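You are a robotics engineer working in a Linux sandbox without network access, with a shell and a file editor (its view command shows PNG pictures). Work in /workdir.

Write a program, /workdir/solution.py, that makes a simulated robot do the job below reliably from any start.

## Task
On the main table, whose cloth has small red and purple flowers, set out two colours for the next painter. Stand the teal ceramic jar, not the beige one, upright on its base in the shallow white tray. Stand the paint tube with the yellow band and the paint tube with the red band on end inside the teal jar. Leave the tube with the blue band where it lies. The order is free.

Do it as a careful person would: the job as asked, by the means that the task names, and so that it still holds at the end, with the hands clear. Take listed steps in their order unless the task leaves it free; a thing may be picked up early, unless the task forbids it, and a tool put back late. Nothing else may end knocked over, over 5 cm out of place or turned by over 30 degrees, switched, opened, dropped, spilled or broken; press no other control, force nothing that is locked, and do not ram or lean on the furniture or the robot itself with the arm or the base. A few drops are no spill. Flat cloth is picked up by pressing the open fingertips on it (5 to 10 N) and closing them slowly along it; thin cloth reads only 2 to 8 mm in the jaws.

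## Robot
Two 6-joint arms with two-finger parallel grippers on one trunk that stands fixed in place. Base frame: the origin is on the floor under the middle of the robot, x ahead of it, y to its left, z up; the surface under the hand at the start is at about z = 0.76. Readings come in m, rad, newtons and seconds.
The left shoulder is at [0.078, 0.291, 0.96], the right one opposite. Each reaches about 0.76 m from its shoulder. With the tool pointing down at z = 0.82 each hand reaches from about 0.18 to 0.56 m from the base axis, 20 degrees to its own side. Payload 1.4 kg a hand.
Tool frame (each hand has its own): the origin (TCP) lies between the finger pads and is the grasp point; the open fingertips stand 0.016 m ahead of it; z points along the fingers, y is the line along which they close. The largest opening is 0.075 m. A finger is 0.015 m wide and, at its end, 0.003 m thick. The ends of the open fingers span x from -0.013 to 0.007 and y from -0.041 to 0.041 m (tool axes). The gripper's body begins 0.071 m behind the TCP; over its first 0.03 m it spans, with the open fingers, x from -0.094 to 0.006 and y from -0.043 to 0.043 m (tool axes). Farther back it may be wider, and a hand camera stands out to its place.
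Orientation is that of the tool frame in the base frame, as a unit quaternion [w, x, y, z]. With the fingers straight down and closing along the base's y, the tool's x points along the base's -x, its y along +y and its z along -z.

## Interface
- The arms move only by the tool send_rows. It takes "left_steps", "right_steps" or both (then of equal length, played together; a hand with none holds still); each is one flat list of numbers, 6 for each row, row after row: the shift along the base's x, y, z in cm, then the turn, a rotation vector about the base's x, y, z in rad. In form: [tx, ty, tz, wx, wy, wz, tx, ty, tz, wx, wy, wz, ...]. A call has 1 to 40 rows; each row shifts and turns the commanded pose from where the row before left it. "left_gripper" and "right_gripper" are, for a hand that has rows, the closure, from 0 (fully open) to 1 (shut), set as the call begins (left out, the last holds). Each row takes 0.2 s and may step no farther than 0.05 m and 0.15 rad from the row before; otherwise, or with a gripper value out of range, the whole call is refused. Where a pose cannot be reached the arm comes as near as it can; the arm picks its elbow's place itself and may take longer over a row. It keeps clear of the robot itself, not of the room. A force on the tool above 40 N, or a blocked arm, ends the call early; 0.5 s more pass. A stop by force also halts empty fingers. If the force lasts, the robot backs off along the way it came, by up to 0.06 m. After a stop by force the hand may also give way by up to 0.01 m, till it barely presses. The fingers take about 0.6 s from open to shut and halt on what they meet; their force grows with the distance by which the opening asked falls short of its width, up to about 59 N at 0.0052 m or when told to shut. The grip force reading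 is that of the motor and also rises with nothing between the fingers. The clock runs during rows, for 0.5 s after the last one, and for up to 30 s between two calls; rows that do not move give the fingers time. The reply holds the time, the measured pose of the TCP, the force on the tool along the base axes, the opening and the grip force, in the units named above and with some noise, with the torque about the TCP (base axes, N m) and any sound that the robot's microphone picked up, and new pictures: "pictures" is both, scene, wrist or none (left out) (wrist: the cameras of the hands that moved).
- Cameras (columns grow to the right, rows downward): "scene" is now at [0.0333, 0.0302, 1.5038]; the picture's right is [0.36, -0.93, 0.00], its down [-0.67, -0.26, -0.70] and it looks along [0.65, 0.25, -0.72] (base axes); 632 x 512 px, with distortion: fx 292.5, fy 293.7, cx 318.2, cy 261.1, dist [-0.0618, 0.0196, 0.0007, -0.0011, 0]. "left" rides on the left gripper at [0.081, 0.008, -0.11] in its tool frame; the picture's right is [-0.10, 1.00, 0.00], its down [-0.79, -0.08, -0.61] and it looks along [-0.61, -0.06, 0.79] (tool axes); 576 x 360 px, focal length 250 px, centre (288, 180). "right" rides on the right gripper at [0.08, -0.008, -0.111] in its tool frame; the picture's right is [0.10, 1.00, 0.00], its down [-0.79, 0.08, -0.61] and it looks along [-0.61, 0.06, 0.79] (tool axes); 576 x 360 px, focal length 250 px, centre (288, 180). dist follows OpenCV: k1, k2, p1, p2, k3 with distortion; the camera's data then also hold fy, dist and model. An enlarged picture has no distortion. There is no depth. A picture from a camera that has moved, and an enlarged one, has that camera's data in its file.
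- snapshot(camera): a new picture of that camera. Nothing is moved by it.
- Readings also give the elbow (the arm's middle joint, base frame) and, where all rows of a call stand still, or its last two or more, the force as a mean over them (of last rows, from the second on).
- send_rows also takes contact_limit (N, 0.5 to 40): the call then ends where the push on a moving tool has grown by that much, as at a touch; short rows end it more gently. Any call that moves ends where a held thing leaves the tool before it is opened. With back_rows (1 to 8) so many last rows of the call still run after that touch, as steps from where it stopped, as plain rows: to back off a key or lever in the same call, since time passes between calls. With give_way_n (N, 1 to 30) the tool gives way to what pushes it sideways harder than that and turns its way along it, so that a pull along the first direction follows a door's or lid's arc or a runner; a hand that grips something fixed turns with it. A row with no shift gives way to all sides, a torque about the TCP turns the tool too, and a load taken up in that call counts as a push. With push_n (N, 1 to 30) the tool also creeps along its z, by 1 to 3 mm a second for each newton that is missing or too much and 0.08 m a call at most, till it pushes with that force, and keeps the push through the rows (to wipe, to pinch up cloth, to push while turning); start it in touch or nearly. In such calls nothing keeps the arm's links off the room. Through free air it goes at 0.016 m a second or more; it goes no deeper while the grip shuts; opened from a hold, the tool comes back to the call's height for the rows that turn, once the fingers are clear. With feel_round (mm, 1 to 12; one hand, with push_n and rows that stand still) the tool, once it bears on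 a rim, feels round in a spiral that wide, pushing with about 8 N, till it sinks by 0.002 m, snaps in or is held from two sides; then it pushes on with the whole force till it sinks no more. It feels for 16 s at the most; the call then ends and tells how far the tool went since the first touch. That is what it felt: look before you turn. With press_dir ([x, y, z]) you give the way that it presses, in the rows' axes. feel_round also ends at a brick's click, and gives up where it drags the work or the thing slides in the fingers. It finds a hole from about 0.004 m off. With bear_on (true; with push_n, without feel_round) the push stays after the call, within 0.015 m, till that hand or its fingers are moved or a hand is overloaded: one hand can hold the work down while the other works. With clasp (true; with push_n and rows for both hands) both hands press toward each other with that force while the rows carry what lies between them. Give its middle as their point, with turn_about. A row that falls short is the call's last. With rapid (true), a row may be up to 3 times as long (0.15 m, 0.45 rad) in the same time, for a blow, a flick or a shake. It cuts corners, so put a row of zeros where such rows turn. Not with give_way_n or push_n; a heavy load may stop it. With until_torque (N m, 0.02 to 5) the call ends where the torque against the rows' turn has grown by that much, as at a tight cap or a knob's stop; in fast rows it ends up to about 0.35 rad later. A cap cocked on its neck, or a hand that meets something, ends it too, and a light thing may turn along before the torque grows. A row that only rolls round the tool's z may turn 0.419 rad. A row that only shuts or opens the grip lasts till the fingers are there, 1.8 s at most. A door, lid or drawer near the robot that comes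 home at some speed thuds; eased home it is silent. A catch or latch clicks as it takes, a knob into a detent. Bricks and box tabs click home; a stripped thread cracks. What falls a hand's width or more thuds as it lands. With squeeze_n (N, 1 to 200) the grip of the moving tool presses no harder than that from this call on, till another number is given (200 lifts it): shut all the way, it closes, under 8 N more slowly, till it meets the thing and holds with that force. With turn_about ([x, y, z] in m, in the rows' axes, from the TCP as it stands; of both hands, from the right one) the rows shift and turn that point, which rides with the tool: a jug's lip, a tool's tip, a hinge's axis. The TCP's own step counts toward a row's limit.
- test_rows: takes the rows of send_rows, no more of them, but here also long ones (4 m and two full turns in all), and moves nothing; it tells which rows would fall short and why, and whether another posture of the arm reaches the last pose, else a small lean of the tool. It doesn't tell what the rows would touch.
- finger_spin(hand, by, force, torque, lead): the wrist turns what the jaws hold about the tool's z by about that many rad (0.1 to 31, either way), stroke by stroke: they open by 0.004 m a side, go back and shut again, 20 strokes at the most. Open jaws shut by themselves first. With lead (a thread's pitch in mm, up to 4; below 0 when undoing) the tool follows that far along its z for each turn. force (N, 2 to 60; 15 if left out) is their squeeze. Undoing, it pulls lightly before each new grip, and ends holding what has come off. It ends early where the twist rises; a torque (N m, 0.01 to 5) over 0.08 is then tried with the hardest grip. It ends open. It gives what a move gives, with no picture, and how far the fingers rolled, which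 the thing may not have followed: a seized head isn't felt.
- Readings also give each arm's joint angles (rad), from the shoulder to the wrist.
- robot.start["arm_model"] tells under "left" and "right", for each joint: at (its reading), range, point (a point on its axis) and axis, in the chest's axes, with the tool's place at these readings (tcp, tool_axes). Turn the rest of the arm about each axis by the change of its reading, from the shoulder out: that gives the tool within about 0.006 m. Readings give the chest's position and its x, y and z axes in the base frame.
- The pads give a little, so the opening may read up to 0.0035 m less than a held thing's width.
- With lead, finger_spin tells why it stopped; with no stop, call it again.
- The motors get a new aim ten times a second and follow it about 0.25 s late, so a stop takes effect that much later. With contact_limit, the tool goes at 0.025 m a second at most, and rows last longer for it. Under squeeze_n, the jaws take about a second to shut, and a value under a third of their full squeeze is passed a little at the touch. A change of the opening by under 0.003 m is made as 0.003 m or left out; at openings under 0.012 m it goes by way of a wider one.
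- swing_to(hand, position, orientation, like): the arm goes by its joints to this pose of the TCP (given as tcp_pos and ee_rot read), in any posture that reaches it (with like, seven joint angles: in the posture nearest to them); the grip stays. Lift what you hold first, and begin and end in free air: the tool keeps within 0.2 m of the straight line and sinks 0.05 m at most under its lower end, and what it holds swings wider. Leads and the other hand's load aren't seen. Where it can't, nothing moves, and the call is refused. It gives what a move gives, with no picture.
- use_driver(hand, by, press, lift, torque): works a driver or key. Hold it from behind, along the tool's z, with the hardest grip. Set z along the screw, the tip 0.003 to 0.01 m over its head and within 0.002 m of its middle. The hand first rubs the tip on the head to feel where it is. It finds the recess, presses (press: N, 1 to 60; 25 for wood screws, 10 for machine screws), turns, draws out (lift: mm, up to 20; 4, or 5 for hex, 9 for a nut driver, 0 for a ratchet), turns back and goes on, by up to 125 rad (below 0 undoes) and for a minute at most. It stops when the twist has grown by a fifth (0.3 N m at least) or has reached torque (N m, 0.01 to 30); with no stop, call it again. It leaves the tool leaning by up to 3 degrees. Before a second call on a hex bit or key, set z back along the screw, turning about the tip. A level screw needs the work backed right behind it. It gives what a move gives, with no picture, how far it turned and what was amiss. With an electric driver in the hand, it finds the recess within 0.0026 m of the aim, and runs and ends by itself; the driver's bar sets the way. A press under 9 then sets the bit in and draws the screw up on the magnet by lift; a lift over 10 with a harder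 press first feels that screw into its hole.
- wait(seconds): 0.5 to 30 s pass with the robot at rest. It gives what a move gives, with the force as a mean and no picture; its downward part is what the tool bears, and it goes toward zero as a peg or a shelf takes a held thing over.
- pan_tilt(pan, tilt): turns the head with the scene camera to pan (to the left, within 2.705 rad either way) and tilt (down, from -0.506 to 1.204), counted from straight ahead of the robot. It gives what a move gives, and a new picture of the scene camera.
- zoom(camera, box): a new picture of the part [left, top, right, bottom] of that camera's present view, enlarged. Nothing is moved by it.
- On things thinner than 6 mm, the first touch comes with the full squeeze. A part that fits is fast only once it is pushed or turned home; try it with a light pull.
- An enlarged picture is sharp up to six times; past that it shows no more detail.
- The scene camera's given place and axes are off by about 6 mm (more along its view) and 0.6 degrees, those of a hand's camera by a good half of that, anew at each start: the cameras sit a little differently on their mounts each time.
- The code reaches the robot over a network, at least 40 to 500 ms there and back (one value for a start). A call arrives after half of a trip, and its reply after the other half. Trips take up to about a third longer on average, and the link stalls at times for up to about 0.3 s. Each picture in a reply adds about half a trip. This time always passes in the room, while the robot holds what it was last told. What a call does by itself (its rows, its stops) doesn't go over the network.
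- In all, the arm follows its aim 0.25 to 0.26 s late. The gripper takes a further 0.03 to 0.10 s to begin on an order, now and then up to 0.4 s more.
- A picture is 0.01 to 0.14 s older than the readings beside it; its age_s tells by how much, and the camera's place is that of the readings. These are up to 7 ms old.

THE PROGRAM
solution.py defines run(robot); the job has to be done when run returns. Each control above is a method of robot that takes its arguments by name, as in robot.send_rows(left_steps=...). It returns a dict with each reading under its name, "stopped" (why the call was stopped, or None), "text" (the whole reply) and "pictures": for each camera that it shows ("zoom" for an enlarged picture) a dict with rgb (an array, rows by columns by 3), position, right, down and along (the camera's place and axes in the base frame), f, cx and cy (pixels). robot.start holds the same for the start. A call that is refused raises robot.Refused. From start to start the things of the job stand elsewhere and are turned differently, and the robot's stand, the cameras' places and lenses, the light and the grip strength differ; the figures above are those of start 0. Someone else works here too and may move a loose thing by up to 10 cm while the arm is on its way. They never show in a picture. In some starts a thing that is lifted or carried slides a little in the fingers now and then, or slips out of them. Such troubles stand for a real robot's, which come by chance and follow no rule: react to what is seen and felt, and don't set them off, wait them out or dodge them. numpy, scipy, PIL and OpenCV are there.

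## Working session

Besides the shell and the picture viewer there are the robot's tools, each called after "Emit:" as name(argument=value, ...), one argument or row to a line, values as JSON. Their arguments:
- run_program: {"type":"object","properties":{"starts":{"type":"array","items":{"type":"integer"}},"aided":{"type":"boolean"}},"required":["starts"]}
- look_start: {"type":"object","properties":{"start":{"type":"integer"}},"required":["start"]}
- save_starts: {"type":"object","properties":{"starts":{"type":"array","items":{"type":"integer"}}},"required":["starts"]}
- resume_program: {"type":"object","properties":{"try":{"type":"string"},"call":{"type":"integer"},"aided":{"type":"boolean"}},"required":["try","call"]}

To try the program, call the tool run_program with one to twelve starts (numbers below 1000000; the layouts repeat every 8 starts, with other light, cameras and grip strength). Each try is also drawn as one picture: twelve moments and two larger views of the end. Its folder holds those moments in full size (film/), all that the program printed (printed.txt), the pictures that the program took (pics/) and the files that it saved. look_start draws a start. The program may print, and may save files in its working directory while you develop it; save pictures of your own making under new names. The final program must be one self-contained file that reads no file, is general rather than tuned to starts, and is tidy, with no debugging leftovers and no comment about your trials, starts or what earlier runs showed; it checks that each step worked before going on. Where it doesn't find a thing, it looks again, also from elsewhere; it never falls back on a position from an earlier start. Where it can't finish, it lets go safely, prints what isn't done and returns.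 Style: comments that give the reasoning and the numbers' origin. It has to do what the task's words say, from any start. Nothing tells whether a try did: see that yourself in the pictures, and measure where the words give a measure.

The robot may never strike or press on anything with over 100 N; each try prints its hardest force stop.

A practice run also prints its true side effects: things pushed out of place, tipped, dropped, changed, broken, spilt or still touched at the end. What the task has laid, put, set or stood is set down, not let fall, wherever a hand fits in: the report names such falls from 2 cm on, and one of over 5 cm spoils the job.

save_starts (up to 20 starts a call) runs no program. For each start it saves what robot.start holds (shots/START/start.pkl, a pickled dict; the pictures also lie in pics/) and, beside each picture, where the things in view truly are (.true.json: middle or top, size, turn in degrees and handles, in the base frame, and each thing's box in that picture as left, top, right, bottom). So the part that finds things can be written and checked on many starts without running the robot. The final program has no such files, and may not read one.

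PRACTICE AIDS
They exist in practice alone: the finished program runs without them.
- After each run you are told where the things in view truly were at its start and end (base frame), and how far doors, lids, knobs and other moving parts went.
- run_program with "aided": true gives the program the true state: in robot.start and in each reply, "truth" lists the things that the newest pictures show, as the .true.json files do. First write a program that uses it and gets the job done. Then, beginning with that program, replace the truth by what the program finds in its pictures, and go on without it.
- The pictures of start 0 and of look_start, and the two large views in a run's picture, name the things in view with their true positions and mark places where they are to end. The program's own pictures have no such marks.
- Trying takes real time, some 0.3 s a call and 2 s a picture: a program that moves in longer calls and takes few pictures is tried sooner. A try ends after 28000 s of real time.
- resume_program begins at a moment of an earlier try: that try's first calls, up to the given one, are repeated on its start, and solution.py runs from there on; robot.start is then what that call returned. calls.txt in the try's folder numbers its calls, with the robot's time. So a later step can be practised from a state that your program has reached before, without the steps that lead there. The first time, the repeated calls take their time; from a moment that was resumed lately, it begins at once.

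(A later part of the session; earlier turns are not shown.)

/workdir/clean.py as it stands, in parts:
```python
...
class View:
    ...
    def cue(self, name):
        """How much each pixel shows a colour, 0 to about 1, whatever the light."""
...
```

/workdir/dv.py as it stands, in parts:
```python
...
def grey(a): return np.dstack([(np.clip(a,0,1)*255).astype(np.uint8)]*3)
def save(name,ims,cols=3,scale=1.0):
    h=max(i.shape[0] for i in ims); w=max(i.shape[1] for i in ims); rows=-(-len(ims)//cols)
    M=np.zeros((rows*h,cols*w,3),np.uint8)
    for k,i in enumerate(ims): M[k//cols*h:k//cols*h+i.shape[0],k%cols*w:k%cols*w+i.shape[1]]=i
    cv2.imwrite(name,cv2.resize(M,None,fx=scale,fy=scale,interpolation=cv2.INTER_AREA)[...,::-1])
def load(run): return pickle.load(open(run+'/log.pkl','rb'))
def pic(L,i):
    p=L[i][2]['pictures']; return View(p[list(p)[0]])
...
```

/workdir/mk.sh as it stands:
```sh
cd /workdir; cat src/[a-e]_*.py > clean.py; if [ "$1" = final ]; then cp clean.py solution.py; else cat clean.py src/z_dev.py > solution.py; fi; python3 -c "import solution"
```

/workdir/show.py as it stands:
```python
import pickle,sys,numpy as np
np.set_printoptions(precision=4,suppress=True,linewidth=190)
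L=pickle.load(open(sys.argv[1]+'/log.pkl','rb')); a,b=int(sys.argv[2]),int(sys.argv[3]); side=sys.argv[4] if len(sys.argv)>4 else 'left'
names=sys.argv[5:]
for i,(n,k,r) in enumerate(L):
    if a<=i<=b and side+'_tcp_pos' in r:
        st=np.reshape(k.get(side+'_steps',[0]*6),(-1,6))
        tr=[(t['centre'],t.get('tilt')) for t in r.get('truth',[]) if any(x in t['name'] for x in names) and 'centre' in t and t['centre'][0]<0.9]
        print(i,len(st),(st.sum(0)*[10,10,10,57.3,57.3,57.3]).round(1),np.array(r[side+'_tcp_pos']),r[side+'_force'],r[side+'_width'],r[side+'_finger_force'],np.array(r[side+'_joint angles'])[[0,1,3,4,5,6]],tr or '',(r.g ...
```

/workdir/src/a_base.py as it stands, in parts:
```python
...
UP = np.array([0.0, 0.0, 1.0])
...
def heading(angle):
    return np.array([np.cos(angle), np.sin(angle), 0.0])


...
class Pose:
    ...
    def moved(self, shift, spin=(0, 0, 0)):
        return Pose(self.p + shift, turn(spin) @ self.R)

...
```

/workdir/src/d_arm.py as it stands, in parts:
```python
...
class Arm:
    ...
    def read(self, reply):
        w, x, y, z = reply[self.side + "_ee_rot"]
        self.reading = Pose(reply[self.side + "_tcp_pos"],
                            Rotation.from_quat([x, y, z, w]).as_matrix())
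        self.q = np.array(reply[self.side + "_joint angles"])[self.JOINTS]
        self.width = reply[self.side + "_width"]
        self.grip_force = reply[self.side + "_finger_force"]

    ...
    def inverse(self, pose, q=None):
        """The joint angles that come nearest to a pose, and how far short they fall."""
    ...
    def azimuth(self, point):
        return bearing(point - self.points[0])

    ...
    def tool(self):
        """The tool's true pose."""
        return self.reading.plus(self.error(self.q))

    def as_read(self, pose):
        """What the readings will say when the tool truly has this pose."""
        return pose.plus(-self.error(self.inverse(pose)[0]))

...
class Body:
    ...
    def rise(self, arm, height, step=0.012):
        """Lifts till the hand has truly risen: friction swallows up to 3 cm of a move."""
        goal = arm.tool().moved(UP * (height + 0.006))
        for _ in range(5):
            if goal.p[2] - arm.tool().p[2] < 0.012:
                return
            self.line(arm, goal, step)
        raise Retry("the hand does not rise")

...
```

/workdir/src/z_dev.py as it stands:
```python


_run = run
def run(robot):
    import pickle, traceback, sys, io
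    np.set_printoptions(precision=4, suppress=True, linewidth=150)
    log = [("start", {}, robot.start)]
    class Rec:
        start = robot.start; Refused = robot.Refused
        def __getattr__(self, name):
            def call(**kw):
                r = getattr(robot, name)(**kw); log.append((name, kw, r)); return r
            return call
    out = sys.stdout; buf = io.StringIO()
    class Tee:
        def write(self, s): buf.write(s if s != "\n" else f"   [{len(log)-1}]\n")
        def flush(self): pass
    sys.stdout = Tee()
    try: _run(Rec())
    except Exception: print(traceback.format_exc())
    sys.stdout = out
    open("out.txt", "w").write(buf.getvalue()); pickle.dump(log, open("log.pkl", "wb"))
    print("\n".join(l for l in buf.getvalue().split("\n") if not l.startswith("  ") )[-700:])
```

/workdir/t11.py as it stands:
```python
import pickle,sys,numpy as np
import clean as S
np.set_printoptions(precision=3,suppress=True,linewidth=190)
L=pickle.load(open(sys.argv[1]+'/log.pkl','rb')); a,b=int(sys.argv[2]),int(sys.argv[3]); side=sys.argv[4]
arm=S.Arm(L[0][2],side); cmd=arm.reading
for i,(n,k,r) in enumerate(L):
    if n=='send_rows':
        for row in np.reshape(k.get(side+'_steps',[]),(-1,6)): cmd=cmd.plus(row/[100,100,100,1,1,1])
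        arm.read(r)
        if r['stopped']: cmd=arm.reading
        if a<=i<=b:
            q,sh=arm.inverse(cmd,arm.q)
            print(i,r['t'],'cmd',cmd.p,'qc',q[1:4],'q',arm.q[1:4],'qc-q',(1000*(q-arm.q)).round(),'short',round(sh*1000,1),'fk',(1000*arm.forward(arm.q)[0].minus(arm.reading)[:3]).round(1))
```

```bash
cd /workdir && python3 t11.py runs/017_start1 17 40 left;  python3 show.py runs/017_start1 17 40 left brush | cut -c1-200
```

```text
17 38.5 cmd [0.679 0.258 0.943] qc [ 0.664  1.485 -0.144] q [ 0.653  1.487 -0.12 ] qc-q [ -3.  11.  -2. -24.  -4.  -5.] short 0.1 fk [-0.2  0.6 -0.6]
19 42.6 cmd [0.786 0.255 0.919] qc [1.239 0.553 0.167] q [1.213 0.579 0.154] qc-q [ -1.  26. -26.  13.  -0.  -3.] short 0.0 fk [-0.1 -0.   0.1]
21 45.2 cmd [0.784 0.254 0.899] qc [1.259 0.572 0.156] q [1.239 0.585 0.152] qc-q [ -1.  20. -13.   4.   1.   1.] short 0.0 fk [-0.3 -0.4 -0.4]
23 47.6 cmd [0.782 0.254 0.873] qc [1.256 0.683 0.045] q [1.243 0.668 0.061] qc-q [  1.  13.  15. -16.   3.   3.] short 0.0 fk [0.1 0.8 0.5]
24 48.6 cmd [0.781 0.254 0.87 ] qc [1.254 0.696 0.034] q [1.243 0.684 0.051] qc-q [ -0.  11.  12. -17.   5.   5.] short 0.1 fk [-0.1 -0.3 -0.3]
26 51.1 cmd [0.781 0.254 0.87 ] qc [1.253 0.698 0.033] q [1.241 0.689 0.037] qc-q [-1. 12.  9. -4.  2.  1.] short 0.1 fk [-0.1  1.   0.4]
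27 52.8 cmd [0.797 0.253 0.923] qc [ 1.218  0.675 -0.049] q [1.241 0.684 0.021] qc-q [ -1. -23.  -9. -70.   8.   1.] short 0.0 fk [0.1 0.5 0.5]
28 54.9 cmd [0.794 0.253 0.973] qc [1.245 0.41  0.219] q [1.297 0.407 0.314] qc-q [ -1. -52.   3. -95.  -0.   7.] short 3.3 fk [ 0.   0.3 -0.3]
29 56.3 cmd [0.795 0.251 0.991] qc [1.219 0.415 0.196] q [1.264 0.454 0.272] qc-q [  0. -45. -39. -76.  -5.  14.] short 0.0 fk [ 0.  -0.1 -0.1]
30 57.7 cmd [0.794 0.249 0.988] qc [1.225 0.41  0.218] q [1.244 0.471 0.274] qc-q [ -1. -19. -61. -56. -11.  21.] short 3.6 fk [-0.1  0.2  0.7]
31 58.9 cmd [0.792 0.249 0.966] qc [1.25  0.41  0.237] q [1.269 0.445 0.305] qc-q [ -0. -19. -35. -68. -11.  21.] short 3.6 fk [ 0.   1.4 -0.4]
32 60.4 cmd [0.793 0.249 0.967] qc [1.252 0.41  0.225] q [1.3   0.377 0.34 ] qc-q [  -1.  -48.   33. -115.  -10.   21.] short 3.6 fk [ 0.   0.8 -0.4]
17 13 [221.7 138.4 -28.5  -4.6 -34.9   8.6] [0.675  0.2566 0.9446] [-8.7, -0.7, -1.8] 0.0451 0.0 [ 0.063  0.653  1.487 -0.12   1.539 -0.021] [([0.78, 0.21, 0.825], 0)] 
19 10 [107.4  -3.2 -24.6  -0.   -2.6  -0.1] [0.7854 0.254  0.928 ] [-12.4, 0.5, -0.3] 0.0451 0.2 [ 0.056  1.213  0.579  0.154  1.529 -0.028] [([0.78, 0.21, 0.825], 0)] 
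21 2 [ -2.   -1.3 -19.9   0.1   1.5   0.1] [0.7839 0.2535 0.9078] [-10.0, 0.6, 0.3] 0.0451 0.1 [ 0.058  1.239  0.585  0.152  1.531 -0.03 ] [([0.78, 0.21, 0.825], 0)] 
23 5 [ -2.    0.1 -26.1  -0.1  -0.1   0.2] [0.7832 0.2537 0.8848] [1.7, -0.1, 2.0] 0.0451 0.0 [ 0.056  1.243  0.668  0.061  1.531 -0.03 ] [([0.78, 0.21, 0.825], 0)] 
24 1 [-0.5 -0.1 -2.2 -0.1 -0.   0.1] [0.7821 0.2535 0.8804] [1.8, -0.5, 1.6] 0.0451 0.1 [ 0.058  1.243  0.684  0.051  1.531 -0.03 ] [([0.78, 0.21, 0.825], 0)] 
26 4 [ 0.  0.  0.  0. -0. -0.] [0.7833 0.2517 0.8817] [1.1, -0.8, 1.7] 0.0073 52.9 [ 0.059  1.241  0.689  0.037  1.534 -0.026] [([0.774, 0.208, 0.826], 1)] 
27 5 [15.5 -1.  52.9 -0.5 -8.  -0. ] [0.7859 0.2509 0.8872] [4.5, -0.1, -1.3] 0.007 52.8 [ 0.059  1.241  0.684  0.021  1.527 -0.026] [([0.779, 0.208, 0.827], 4)] 
28 6 [-2.6  0.1 49.4  0.1  1.4  0. ] [0.7809 0.2532 0.9149] [3.2, -0.8, -4.3] 0.0064 53.4 [ 0.059  1.297  0.407  0.314  1.536 -0.033] [([0.777, 0.213, 0.861], 5)] 
29 3 [ 0.9 -2.1 18.5 -0.6 -2.1 -0.3] [0.7827 0.2531 0.9251] [13.6, -1.5, -4.3] 0.0064 52.7 [ 0.059  1.264  0.454  0.272  1.534 -0.033] [([0.776, 0.213, 0.861], 5)] 
30 3 [-1.5 -2.  -3.7 -0.4  0.9 -0.3] [0.7811 0.2515 0.9303] [0.8, -0.4, -3.2] 0.0064 53.3 [ 0.061  1.244  0.471  0.274  1.534 -0.033] [([0.774, 0.213, 0.867], 5)] 
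31 2 [ -1.8  -0.2 -22.   -0.3   2.6  -0.1] [0.7788 0.2507 0.9194] [2.2, 0.2, -2.5] 0.0064 53.1 [ 0.059  1.269  0.445  0.305  1.529 -0.026] [([0.769, 0.212, 0.855], 4)] 
32 3 [ 1.4  0.5  1.5 -0.1 -0.6  0.1] [0.7803 0.2512 0.9212] [3.9, -1.1, -3.3] 0.0064 53.0 [ 0.059  1.3    0.377  0.34   1.529 -0.026] [([0.772, 0.212, 0.858], 4)] 
```

```bash
cd /workdir && python3 - <<'E'
s=open('src/d_arm.py').read()
s=s.replace('''        goal = arm.tool().moved(UP * (height + 0.006))
        for _ in range(5):''','''        goal = arm.tool().moved(UP * (height + 0.006))
        for _ in range(8):       # at full stretch the hand can rise only if it draws back, too
            if arm.inverse(arm.as_read(goal))[0][arm.ELBOW] < 0.8:
                goal = goal.moved(-0.005 * heading(arm.azimuth(goal.p)))
        for _ in range(5):''')
open('src/d_arm.py','w').write(s)
s=open('src/z_dev.py').read()
s=s.replace('except Exception: print(traceback.format_exc())','except Exception as e: print("  ", [f"{f.name}:{f.lineno}" for f in traceback.extract_tb(e.__traceback__)]); print(repr(e))')
open('src/z_dev.py','w').write(s)
E
bash mk.sh
```

```text
(no output)
```

Emit:
run_program(
  starts=[1],
  aided=true,
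)

```text
start 1: the program ran to its end; ended at 169 s after 104 calls; force stops 0; side effects: table tube broken; table tube is still touched; picture: runs/018_start1/film.png
truly, at the start (base frame, m): brush jar middle [0.78, 0.21, 0.825], turned 90.0 degrees; white paint tray top [0.58, 0.21, 0.763], turned 90.0 degrees; lemon yellow paint tube middle [0.518, 0.0, 0.771], turned -174.0 degrees; brush jar top [0.78, 0.21, 0.764], turned 90.0 degrees; cadmium red paint tube middle [0.518, -0.05, 0.771], turned 178.0 degrees; ultramarine paint tube middle [0.518, -0.099, 0.771], turned 170.0 degrees; paint tray middle [0.58, 0.21, 0.772], turned 90.0 degrees; drawing pencil middle [0.52, -0.29, 0.764], turned 110.0 degrees
truly, at the end (base frame, m): brush jar middle [0.582, 0.213, 0.829], turned 92.0 degrees; lemon yellow paint tube middle [0.595, 0.219, 0.909], turned 60.0 degrees; cadmium red paint tube middle [0.518, -0.05, 0.771], turned 178.0 degrees; paint tray middle [0.581, 0.21, 0.772], turned 90.0 degrees; silk flower sprig middle [0.72, 0.0, 0.78], turned 100.0 degrees; brush jar middle [0.926, 0.185, 0.825], turned 90.0 degrees; ultramarine paint tube middle [0.518, -0.099, 0.771], turned 170.0 degrees; paper sign middle [0.54, -0.59, 0.76], its own corners [[0.658, -0.451, 0.76], [0.449, -0.433, 0.76], [0.423, -0.729, 0.76], [0.632, -0.747, 0.76]], 100% lying open; drawing pencil middle [0.52, -0.29, 0.764], turned 110.0 degrees
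Retry('the jar is not where it was')   [104]
```

```bash
cd /workdir && tail -n +14 $(ls -d runs/* | tail -1)/out.txt
```

```text
  route left 0 [0.1   0.062 0.062]   [16]
  jar seen 0.85 [-9.4  0.   1.1] False 1.492   [18]
  tilt 69.0 0.0133   [18]
  jar seen 0.86 [ 2.7 -1.   5. ] False 0.541   [20]
  tilt 68.0 0.0142   [20]
  jar seen 0.86 [-13.2   9.3  -9.8] False 0.611   [22]
  miss [ 12.1  -9.4 -17. ]   [22]
  jar seen 0.95 [11.4 -5.8  2. ] False 0.433   [26]
  miss [-8.4  1.6  6.9]   [26]
  jar seen 0.96 [ 1.8 -1.5  0.5] False 0.445   [30]
  miss [-7.   3.6  7.6]   [30]
  width 0.007 52.4   [34]
  held 0.8 [ 13.  -6.   4.  56. -31.   0.] 0.007   [38]
  head 0.72 [ -9.   4.   0. -16.   9.   0.] [0.7306 0.2178 0.8194] [-0.0163 -0.0509  0.9986]   [39]
  held 1.0 [ -8.   8.  -4. -23. -20.  -0.] 0.007   [43]
  head 0.7 [ 3. -2.  2.  4. 53.  0.] [0.5685 0.2186 0.8214] [0.0133 0.0161 0.9998]   [44]
  tray 0.62 [0.5693 0.2139 0.76  ]   [44]
  down [-1.  2. -2.  0.  0.  4.]   [47]
  route left 0 [0.045 0.045 0.1  ]   [49]
  survey tea [576. 218. 826.] 14 0.62; whi [569. 213. 772.] 90 0.75; yel [505.   4. 769.] -174 0.99; red [505. -44. 769.] 178 0.97; blu [505. -93. 769.] 171 0.96;   [54]
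  style right [16.  0.] (False, 0.044)   [54]
  route right 0 [0.1   0.051 0.051]   [54]
  tube seen 0.94 [0.3 0.1 0. ] True   [57]
  miss 0.004309549814870356   [62]
  tube seen 0.87 [ 0.3  0.1 -0. ] True   [64]
  miss 0.0017251462294993174   [66]
  tube seen 0.7 [ 0.  -0.3  0. ] True   [68]
  miss 0.001679207167820121   [68]
  width 0.0244 7.7   [69]
  offer 35.0 -0.25 0.4   [71]
  route right 0 [0.064 0.059 0.06 ]   [71]
  route left 0 [0.1 0.1 0.1]   [72]
  in air 0.67 [ 0.1 -0.9  2.8] [2.6 1.8 1.8] True 0.0244   [76]
  miss 0.001199398027765234   [78]
  in air 0.64 [-1.1  0.7  0.3] [-0.5 -1.6  0.4] True 0.0244   [81]
  miss 0.000240474741167614   [86]
  width 0.0076 28.4 0.0246   [87]
  route right 0 [0.081 0.081 0.1  ]   [89]
  in air 0.78 [-0.8 -1.3  3. ] [ 0.4 -0.8 -0.1] True 0.0067   [93]
  route left 0.04 [0.1   0.028 0.029]   [93]
  in air 0.76 [ 2.9  1.8 -1.4] [-1.4  2.7  3.8] True 0.0067   [97]
  jar 0.43 [-0.3 -1.9  0. ]   [97]
  miss 0.002565380900950889   [99]
  in air 0.7 [ 1.  -0.3 -0.5] [0.1 0.8 0. ] True 0.0067   [102]
  jar 0.54 [-0.  -0.7  0. ]   [102]
  miss 0.0016710959866014163   [103]
  jar 0.3 [-2.8  1.9  0. ]   [104]
   ['run:1360', 'run:1341', 'work:1334', 'stand_tube:1325', 'insert:1307']   [104]
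Retry('the jar is not where it was')   [104]
```

```bash
cd /workdir && python3 show.py runs/018_start1 19 36 left brush | cut -c1-200; python3 - <<'E'
from dv import *
L=load('runs/018_start1')
ims=[pic(L,i).rgb for i in (22,95,100,104)]; ims+=[grey(pic(L,i).cue('glaze')) for i in (100,104)]
save('tmp/m7.png',ims,3,0.9)
E
cat > solution.py <<'E'
def run(robot):
    z=[0.0]*6
    def g(side='left',**k):
        r=robot.send_rows(**{side+'_steps':z*k.pop('n',4)},**k); print(k,r['t'],r['left_width'],r['left_finger_force'],r['stopped']); return r
    g(left_gripper=1.0,squeeze_n=10,n=1)
    g(n=1);g(n=1)
    g('right',right_gripper=0.3,squeeze_n=200,n=3)
    g(n=3)
E
```

```text
19 10 [107.3  -4.3 -22.7   0.   -2.6  -0.1] [0.7854 0.2535 0.9269] [-9.0, 0.8, 0.2] 0.0451 0.0 [ 0.059  1.23   0.541  0.187  1.541 -0.028] [([0.78, 0.21, 0.825], 0)] 
21 2 [ -3.8  -0.1 -23.6   0.    2.   -0.2] [0.7813 0.2538 0.9005] [-12.8, -0.1, 0.0] 0.0451 0.0 [ 0.058  1.234  0.611  0.145  1.534 -0.031] [([0.78, 0.21, 0.825], 0)] 
23 4 [  3.2  -7.1 -37.    0.1   2.4   0.1] [0.7889 0.2497 0.8745] [-9.4, 1.5, 1.6] 0.0451 0.2 [ 0.063  1.363  0.449  0.188  1.534 -0.028] [([0.78, 0.21, 0.825], 0)] 
24 2 [ -5.2  -1.3 -13.7   0.2   2.1   0.2] [0.7892 0.2494 0.8738] [6.5, 0.7, 2.1] 0.0451 0.1 [ 0.065  1.395  0.38   0.234  1.545 -0.023] [([0.78, 0.21, 0.825], 0)] 
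25 2 [-2.4 -1.4 -4.2  0.1  0.6 -0.2] [0.7905 0.2485 0.8747] [6.1, -0.4, 1.5] 0.0451 0.0 [ 0.066  1.372  0.433  0.187  1.546 -0.019] [([0.78, 0.21, 0.825], 0)] 
27 2 [-2.2 -0.1  7.3  0.1 -0.2 -0.3] [0.7891 0.2489 0.8739] [7.1, 0.7, 0.3] 0.0451 0.0 [ 0.066  1.354  0.471  0.169  1.548 -0.021] [([0.78, 0.21, 0.825], 0)] 
28 1 [ 1.1 -0.8  5.7  0.1 -0.2 -0.2] [0.7873 0.2493 0.8732] [3.3, 0.7, 0.3] 0.0451 0.1 [ 0.066  1.368  0.429  0.216  1.546 -0.028] [([0.779, 0.211, 0.826], 1)] 
29 2 [ 2.6 -1.3  6.1 -0.3 -0.9 -0.1] [0.7875 0.2478 0.8736] [-1.9, 1.8, -0.2] 0.0451 0.1 [ 0.068  1.363  0.445  0.202  1.546 -0.028] [([0.779, 0.212, 0.825], 0)] 
31 2 [ 0.4  1.   8.  -0.3 -1.1 -0.1] [0.7853 0.2473 0.8743] [-2.5, 0.1, 0.5] 0.0451 0.1 [ 0.068  1.319  0.532  0.152  1.541 -0.026] [([0.778, 0.212, 0.826], 1)] 
32 2 [ 3.2  0.5  5.2 -0.  -0.5  0.2] [0.7838 0.2469 0.8776] [-1.5, 0.8, 1.4] 0.0451 0.0 [ 0.068  1.349  0.443  0.237  1.539 -0.026] [([0.778, 0.214, 0.825], 0)] 
33 2 [ 4.8  0.5  3.1 -0.1 -1.5  0.1] [0.7875 0.2467 0.8813] [5.2, 0.2, -0.9] 0.0451 0.0 [ 0.068  1.358  0.428  0.222  1.539 -0.026] [([0.778, 0.214, 0.825], 0)] 
34 4 [0. 0. 0. 0. 0. 0.] [0.7879 0.2482 0.8815] [-1.8, 0.1, 1.3] 0.007 52.4 [ 0.066  1.363  0.417  0.225  1.543 -0.023] [([0.778, 0.21, 0.826], 1)] 
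35 5 [14.8 -1.1 52.5 -0.6 -7.9 -0. ] [0.7899 0.2471 0.8844] [-4.3, 0.1, -3.2] 0.007 52.9 [ 0.068  1.365  0.412  0.215  1.543 -0.026] [([0.78, 0.209, 0.827], 3)] 
36 6 [-34.6   1.3  57.6   0.1   0.3   0. ] [0.7534 0.2489 0.9227] [4.3, 0.4, -5.8] 0.007 53.1 [ 0.07   1.044  0.864  0.122  1.545 -0.031] [([0.741, 0.212, 0.858], 3)] 
```

Emit:
resume_program(
  try="runs/018_start1",
  call=86,
)

```text
start 1: the program ran to its end; ended at 147 s after 5 calls; force stops 0; side effects: table tube broken; table tube is still touched; picture: runs/019_start1/film.png
truly, at the start (base frame, m): brush jar middle [0.78, 0.21, 0.825], turned 90.0 degrees; white paint tray top [0.58, 0.21, 0.763], turned 90.0 degrees; lemon yellow paint tube middle [0.518, 0.0, 0.771], turned -174.0 degrees; brush jar top [0.78, 0.21, 0.764], turned 90.0 degrees; cadmium red paint tube middle [0.518, -0.05, 0.771], turned 178.0 degrees; ultramarine paint tube middle [0.518, -0.099, 0.771], turned 170.0 degrees; paint tray middle [0.58, 0.21, 0.772], turned 90.0 degrees; drawing pencil middle [0.52, -0.29, 0.764], turned 110.0 degrees
truly, at the end (base frame, m): brush jar middle [0.582, 0.213, 0.829], turned 92.0 degrees; white paint tray top [0.581, 0.21, 0.763], turned 90.0 degrees; lemon yellow paint tube middle [0.41, 0.002, 0.903], turned -127.0 degrees; brush jar top [0.582, 0.213, 0.768], turned 92.0 degrees; cadmium red paint tube middle [0.518, -0.05, 0.771], turned 178.0 degrees; ultramarine paint tube middle [0.518, -0.099, 0.771], turned 170.0 degrees; paint tray middle [0.581, 0.21, 0.772], turned 90.0 degrees; drawing pencil middle [0.52, -0.29, 0.764], turned 110.0 degrees; silk flower sprig middle [0.72, 0.0, 0.78], turned 100.0 degrees; red ink pad middle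 [0.74, -0.23, 0.767], turned 90.0 degrees
{'left_gripper': 1.0, 'squeeze_n': 10} 141.8 0.0078 30.1 None
{} 142.8 0.0076 28.7 None
{} 143.7 0.0073 29.2 None
{'right_gripper': 0.3, 'squeeze_n': 200} 145.3 0.0067 24.8 None
{} 146.7 0.0067 24.8 None
```

View /workdir/tmp/m7.png

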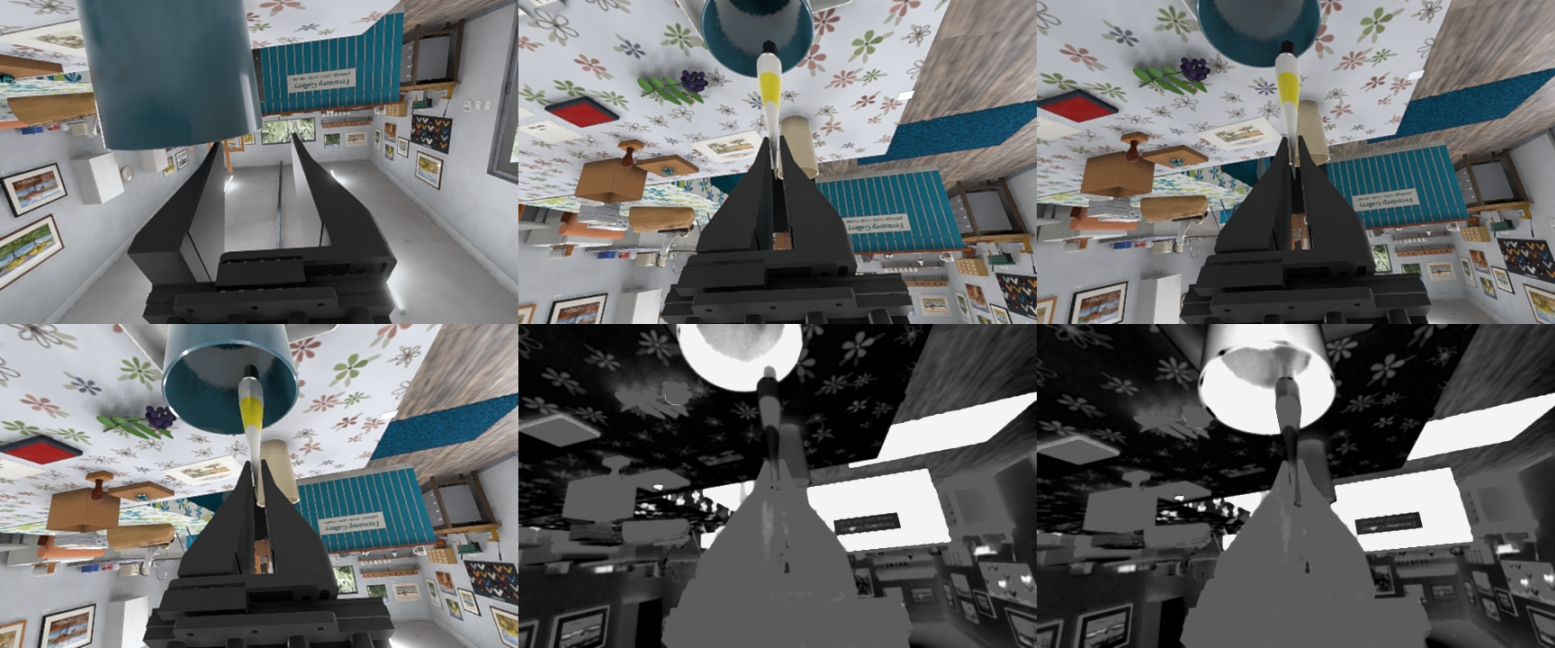

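```bash
cd /workdir && cat mk.sh && wc -l src/*.py && cat src/a_base.py src/b_view.py
```

```text
cd /workdir; cat src/[a-e]_*.py > clean.py; if [ "$1" = final ]; then cp clean.py solution.py; else cat clean.py src/z_dev.py > solution.py; fi; python3 -c "import solution"
   83 src/a_base.py
  162 src/b_view.py
  277 src/c_things.py
  353 src/d_arm.py
  466 src/e_job.py
   23 src/z_dev.py
 1364 total
import copy
import itertools

import cv2
import numpy as np
from scipy.optimize import least_squares
from scipy.spatial import cKDTree
from scipy.spatial.transform import Rotation

TABLE = 0.76                      # height of the cloth, from the robot's data sheet
UP = np.array([0.0, 0.0, 1.0])
HANDS = ("left", "right")
deg = np.radians
norm = np.linalg.norm


class Retry(Exception):
    """A step did not work out; the table is looked at afresh before another go."""


# ---------------------------------------------------------------- geometry

def unit(v):
    return np.asarray(v, float) / norm(v)


def turn(rotvec):
    return cv2.Rodrigues(np.asarray(rotvec, float))[0]


def rotvec(R):
    return Rotation.from_matrix(R).as_rotvec()


def heading(angle):
    return np.array([np.cos(angle), np.sin(angle), 0.0])


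def bearing(v):
    return np.arctan2(v[1], v[0])


def aligning(direction, to):
    """The least turn that brings one direction onto another."""
    return Rotation.align_vectors([to], [direction])[0].as_matrix()


class Pose:
    """A place p and axes R (columns). a @ b chains poses; a(points) maps points."""

    def __init__(self, p=(0, 0, 0), R=np.eye(3)):
        self.p, self.R = np.array(p, float), np.array(R, float)

    def __call__(self, points):
        return np.asarray(points, float) @ self.R.T + self.p

    def __matmul__(self, other):
        return Pose(self(other.p), self.R @ other.R)

    def inv(self):
        return Pose(-self.R.T @ self.p, self.R.T)

    def moved(self, shift, spin=(0, 0, 0)):
        return Pose(self.p + shift, turn(spin) @ self.R)

    def plus(self, step):
        return self.moved(step[:3], step[3:])

    def minus(self, other):
        """The shift and turn (base axes) that lead from other to this pose."""
        return np.r_[self.p - other.p, rotvec(self.R @ other.R.T)]


def tool_axes(azimuth, tilt, side=0.0):
    """Fingers down, swung by tilt towards azimuth and by side round that direction."""
    return turn(UP * azimuth) @ turn([side, 0, 0]) @ turn([0, -tilt, 0]) @ np.diag([-1.0, 1, -1])


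def ring(radius, z, count=48):
    a = np.linspace(0, 2 * np.pi, count, endpoint=False)
    return np.c_[radius * np.cos(a), radius * np.sin(a), np.full(count, z)]


# ---------------------------------------------------------------- pictures

class View:
    """A picture without distortion, and the pose of its camera (right, down, along)."""

    def __init__(self, picture):
        axes = np.c_[picture["right"], picture["down"], picture["along"]]
        self.pose = Pose(picture["position"], Rotation.from_matrix(axes).as_matrix())
        self.K = np.array([[picture["f"], 0, picture["cx"] - 0.5],
                           [0, picture.get("fy", picture["f"]), picture["cy"] - 0.5],
                           [0, 0, 1]])
        self.rgb = np.ascontiguousarray(picture["rgb"])
        if picture.get("dist") is not None:
            self.rgb = cv2.undistort(self.rgb, self.K, np.array(picture["dist"], float))
        self.size = self.rgb.shape[1::-1]
        self.cues = {}

    def project(self, points):
        d = (np.asarray(points) - self.pose.p) @ self.pose.R @ self.K.T
        return d[..., :2] / np.maximum(d[..., 2:], 1e-3)

    def shows(self, pixels, border=0):
        return np.all((pixels >= border) & (pixels <= np.array(self.size) - 1 - border), axis=-1)

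    def rays(self, pixels):
        pixels = np.asarray(pixels, float)
        ones = np.ones(pixels.shape[:-1] + (1,))
        return np.concatenate([pixels, ones], -1) @ np.linalg.inv(self.K).T @ self.pose.R.T

    def at_height(self, pixels, z):
        d = self.rays(pixels)
        return self.pose.p + d * (z - self.pose.p[2]) / d[..., 2:]

    def homography(self, z):
        """From (x, y) on the level plane at height z to pixels."""
        return self.K @ self.pose.R.T @ np.c_[[1, 0, 0], [0, 1, 0], UP * z - self.pose.p]

    def cue(self, name):
        """How much each pixel shows a colour, 0 to about 1, whatever the light."""
        if not self.cues:
            rgb = cv2.GaussianBlur(self.rgb.astype(np.float32), (0, 0), 0.8)
            # The bright, nearly grey pixels are cloth or wall: they give white.
            flat = rgb[::4, ::4].reshape(-1, 3)
            low, high = flat.min(1), flat.max(1)
            pale = flat[(low >= np.percentile(low, 70)) & (high < 1.35 * low + 5)]
            rgb /= np.median(pale, 0) if len(pale) > 50 else np.percentile(high, 90)
            r, g, b = cv2.split(rgb)
            top = rgb.max(2)
            scale = np.maximum(top, 0.3)          # no colour is read from dark noise
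            self.cues = {"red": (r - np.maximum(g, b) - np.abs(g - b)) / scale,
                         "yellow": (np.minimum(r, g) - b - np.abs(r - g)) / scale,
                         "blue": (b - np.maximum(r, g)) / scale,
                         "teal": (np.minimum(g, b) - r) / scale / 0.2,
                         "black": 1 - top / 0.6}
            self.cues = {k: np.clip(c, 0, 1) for k, c in self.cues.items()}
            self.cues["white"] = rgb.min(2)
            # Where the jar's glaze mirrors something white it is hardly teal, but still dark.
            self.cues["glaze"] = 0.6 * (self.cues["teal"] + np.clip(1 - rgb.min(2), 0, 0.6))
        return self.cues[name]

    def sample(self, name, pixels):
        """A cue's values at pixels; 0 outside the picture."""
        grid = np.clip(pixels, -99, 9999).astype(np.float32).reshape(-1, pixels.shape[-2], 2)
        return cv2.remap(self.cue(name), grid, None, cv2.INTER_LINEAR).reshape(pixels.shape[:-1])

    def blobs(self, name, level):
        """Middles and areas (pixels) of the patches of a colour."""
        mask = cv2.morphologyEx((self.cue(name) > level).astype(np.uint8), cv2.MORPH_CLOSE,
                                np.ones((5, 5), np.uint8))
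        _, _, stats, middles = cv2.connectedComponentsWithStats(mask)
        return zip(middles[1:], stats[1:, cv2.CC_STAT_AREA])

    def pixel_size(self, point):
        return (point - self.pose.p) @ self.pose.R[:, 2] / self.K[0, 0]


def vertex(a, b, c):
    """Where the parabola through three equally spaced values peaks, from the middle one."""
    return np.clip((a - c) / (2 * (a - 2 * b + c) - 1e-9), -0.5, 0.5)


class Cloth:
    """A flat map of the flowered cloth, by which a hand's camera finds its true pose."""

    CELLS = np.array([[0, 0.001, 0.15], [0.001, 0, -0.65], [0, 0, 1]])   # 1 mm a cell
    SIZE = (1300, 1000)

    def __init__(self, views):
        self.map = np.zeros(self.SIZE[::-1], np.float32)
        self.known = np.zeros(self.SIZE[::-1], np.uint8)
        for view in views:
            grey = view.cue("white")
            warped, inside = (self.from_above(view, a, TABLE) for a in (grey, np.ones_like(grey)))
            blend = cv2.distanceTransform((inside > 0.999).astype(np.uint8), cv2.DIST_L2, 3) / 20
            blend = np.where(self.known, np.minimum(blend, 1), blend > 0)
            self.map += blend * (warped - self.map)
            self.known |= inside > 0.999

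    @classmethod
    def from_above(cls, view, image, z):
        return cv2.warpPerspective(image, view.homography(z) @ cls.CELLS, cls.SIZE,
                                   flags=cv2.INTER_LINEAR | cv2.WARP_INVERSE_MAP)

    def cut_out(self, view, points):
        """Forget the part of the map that a thing hides in view: it is not flat cloth."""
        shadow = view.at_height(view.project(points), TABLE)
        cells = np.c_[shadow[:, :2], np.ones(len(shadow))] @ np.linalg.inv(self.CELLS).T
        cv2.fillConvexPoly(self.known, cv2.convexHull(cells[:, :2].astype(np.int32)), 0)

    def match(self, view, scale, half, reach):
        """Points of the cloth, and the pixels at which view shows them."""
        back = np.linalg.inv(view.homography(TABLE) @ self.CELLS)
        expected, known = (cv2.warpPerspective(a, back, view.size,
                                               flags=cv2.INTER_LINEAR | cv2.WARP_INVERSE_MAP)
                           for a in (self.map, self.known.astype(np.float32)))
        rays = view.rays(np.dstack(np.meshgrid(*map(np.arange, view.size))))
        known *= rays[..., 2] < -0.2 * norm(rays, axis=2)    # not at a grazing angle
        seen, expected, known = (
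            cv2.resize(a, None, fx=scale, fy=scale, interpolation=cv2.INTER_AREA)
            for a in (view.cue("white"), expected, known))
        usable = cv2.erode((known > 0.99).astype(np.uint8), np.ones((2 * half + 1,) * 2, np.uint8),
                           borderValue=0)
        corners = cv2.goodFeaturesToTrack(expected, 250, 0.02, 0.8 * half, mask=usable,
                                          blockSize=half)
        pairs = []
        for x, y in [] if corners is None else corners[:, 0].astype(int):
            x0, y0 = max(x - half - reach, 0), max(y - half - reach, 0)
            score = cv2.matchTemplate(seen[y0:y + half + reach + 1, x0:x + half + reach + 1],
                                      expected[y - half:y + half + 1, x - half:x + half + 1],
                                      cv2.TM_CCOEFF_NORMED)
            _, best, _, (i, j) = cv2.minMaxLoc(score)
            if best > 0.75 and 0 < i < score.shape[1] - 1 and 0 < j < score.shape[0] - 1:
                pairs.append([[x, y], [x0 + half + i + vertex(*score[j, i - 1:i + 2]),
                                       y0 + half + j + vertex(*score[j - 1:j + 2, i])]])
        pairs = (np.reshape(pairs, (-1, 2, 2)) + 0.5) / scale - 0.5
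        return view.at_height(pairs[:, 0], TABLE), pairs[:, 1]

    def locate(self, view):
        """Put view.pose right. Returns the matches, or None if too little cloth shows."""
        guess, trial = view.pose, copy.copy(view)

        def misfit(step):
            trial.pose = guess.plus(step)
            return np.r_[(trial.project(points) - pixels).ravel(), step[:3] / 0.02, step[3:] / 0.1]

        # The first search spans 56 px, which is 12 degrees; then the fine ones follow.
        for scale, half, reach in ((0.5, 10, 28), (1, 13, 7), (1, 13, 3)):
            points, pixels = self.match(trial, scale, half, reach)
            if len(points) >= 8 and scale < 1:
                agree = cv2.findHomography(trial.project(points), pixels, cv2.RANSAC, 3.0)[1]
                points, pixels = points[agree.ravel() > 0], pixels[agree.ravel() > 0]
            if len(points) < 8:
                return None
            step = least_squares(misfit, trial.pose.minus(guess), loss="cauchy",
                                 f_scale=0.5 / scale ** 2, x_scale=[1, 1, 1, 4, 4, 4]).x
            good = norm(misfit(step)[:-6].reshape(-1, 2), axis=1) < 1.2
        if good.sum() < 20 or np.ptp(pixels[good, 0]) < 200:
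            return None
        view.pose = trial.pose
        return points[good], pixels[good]
```

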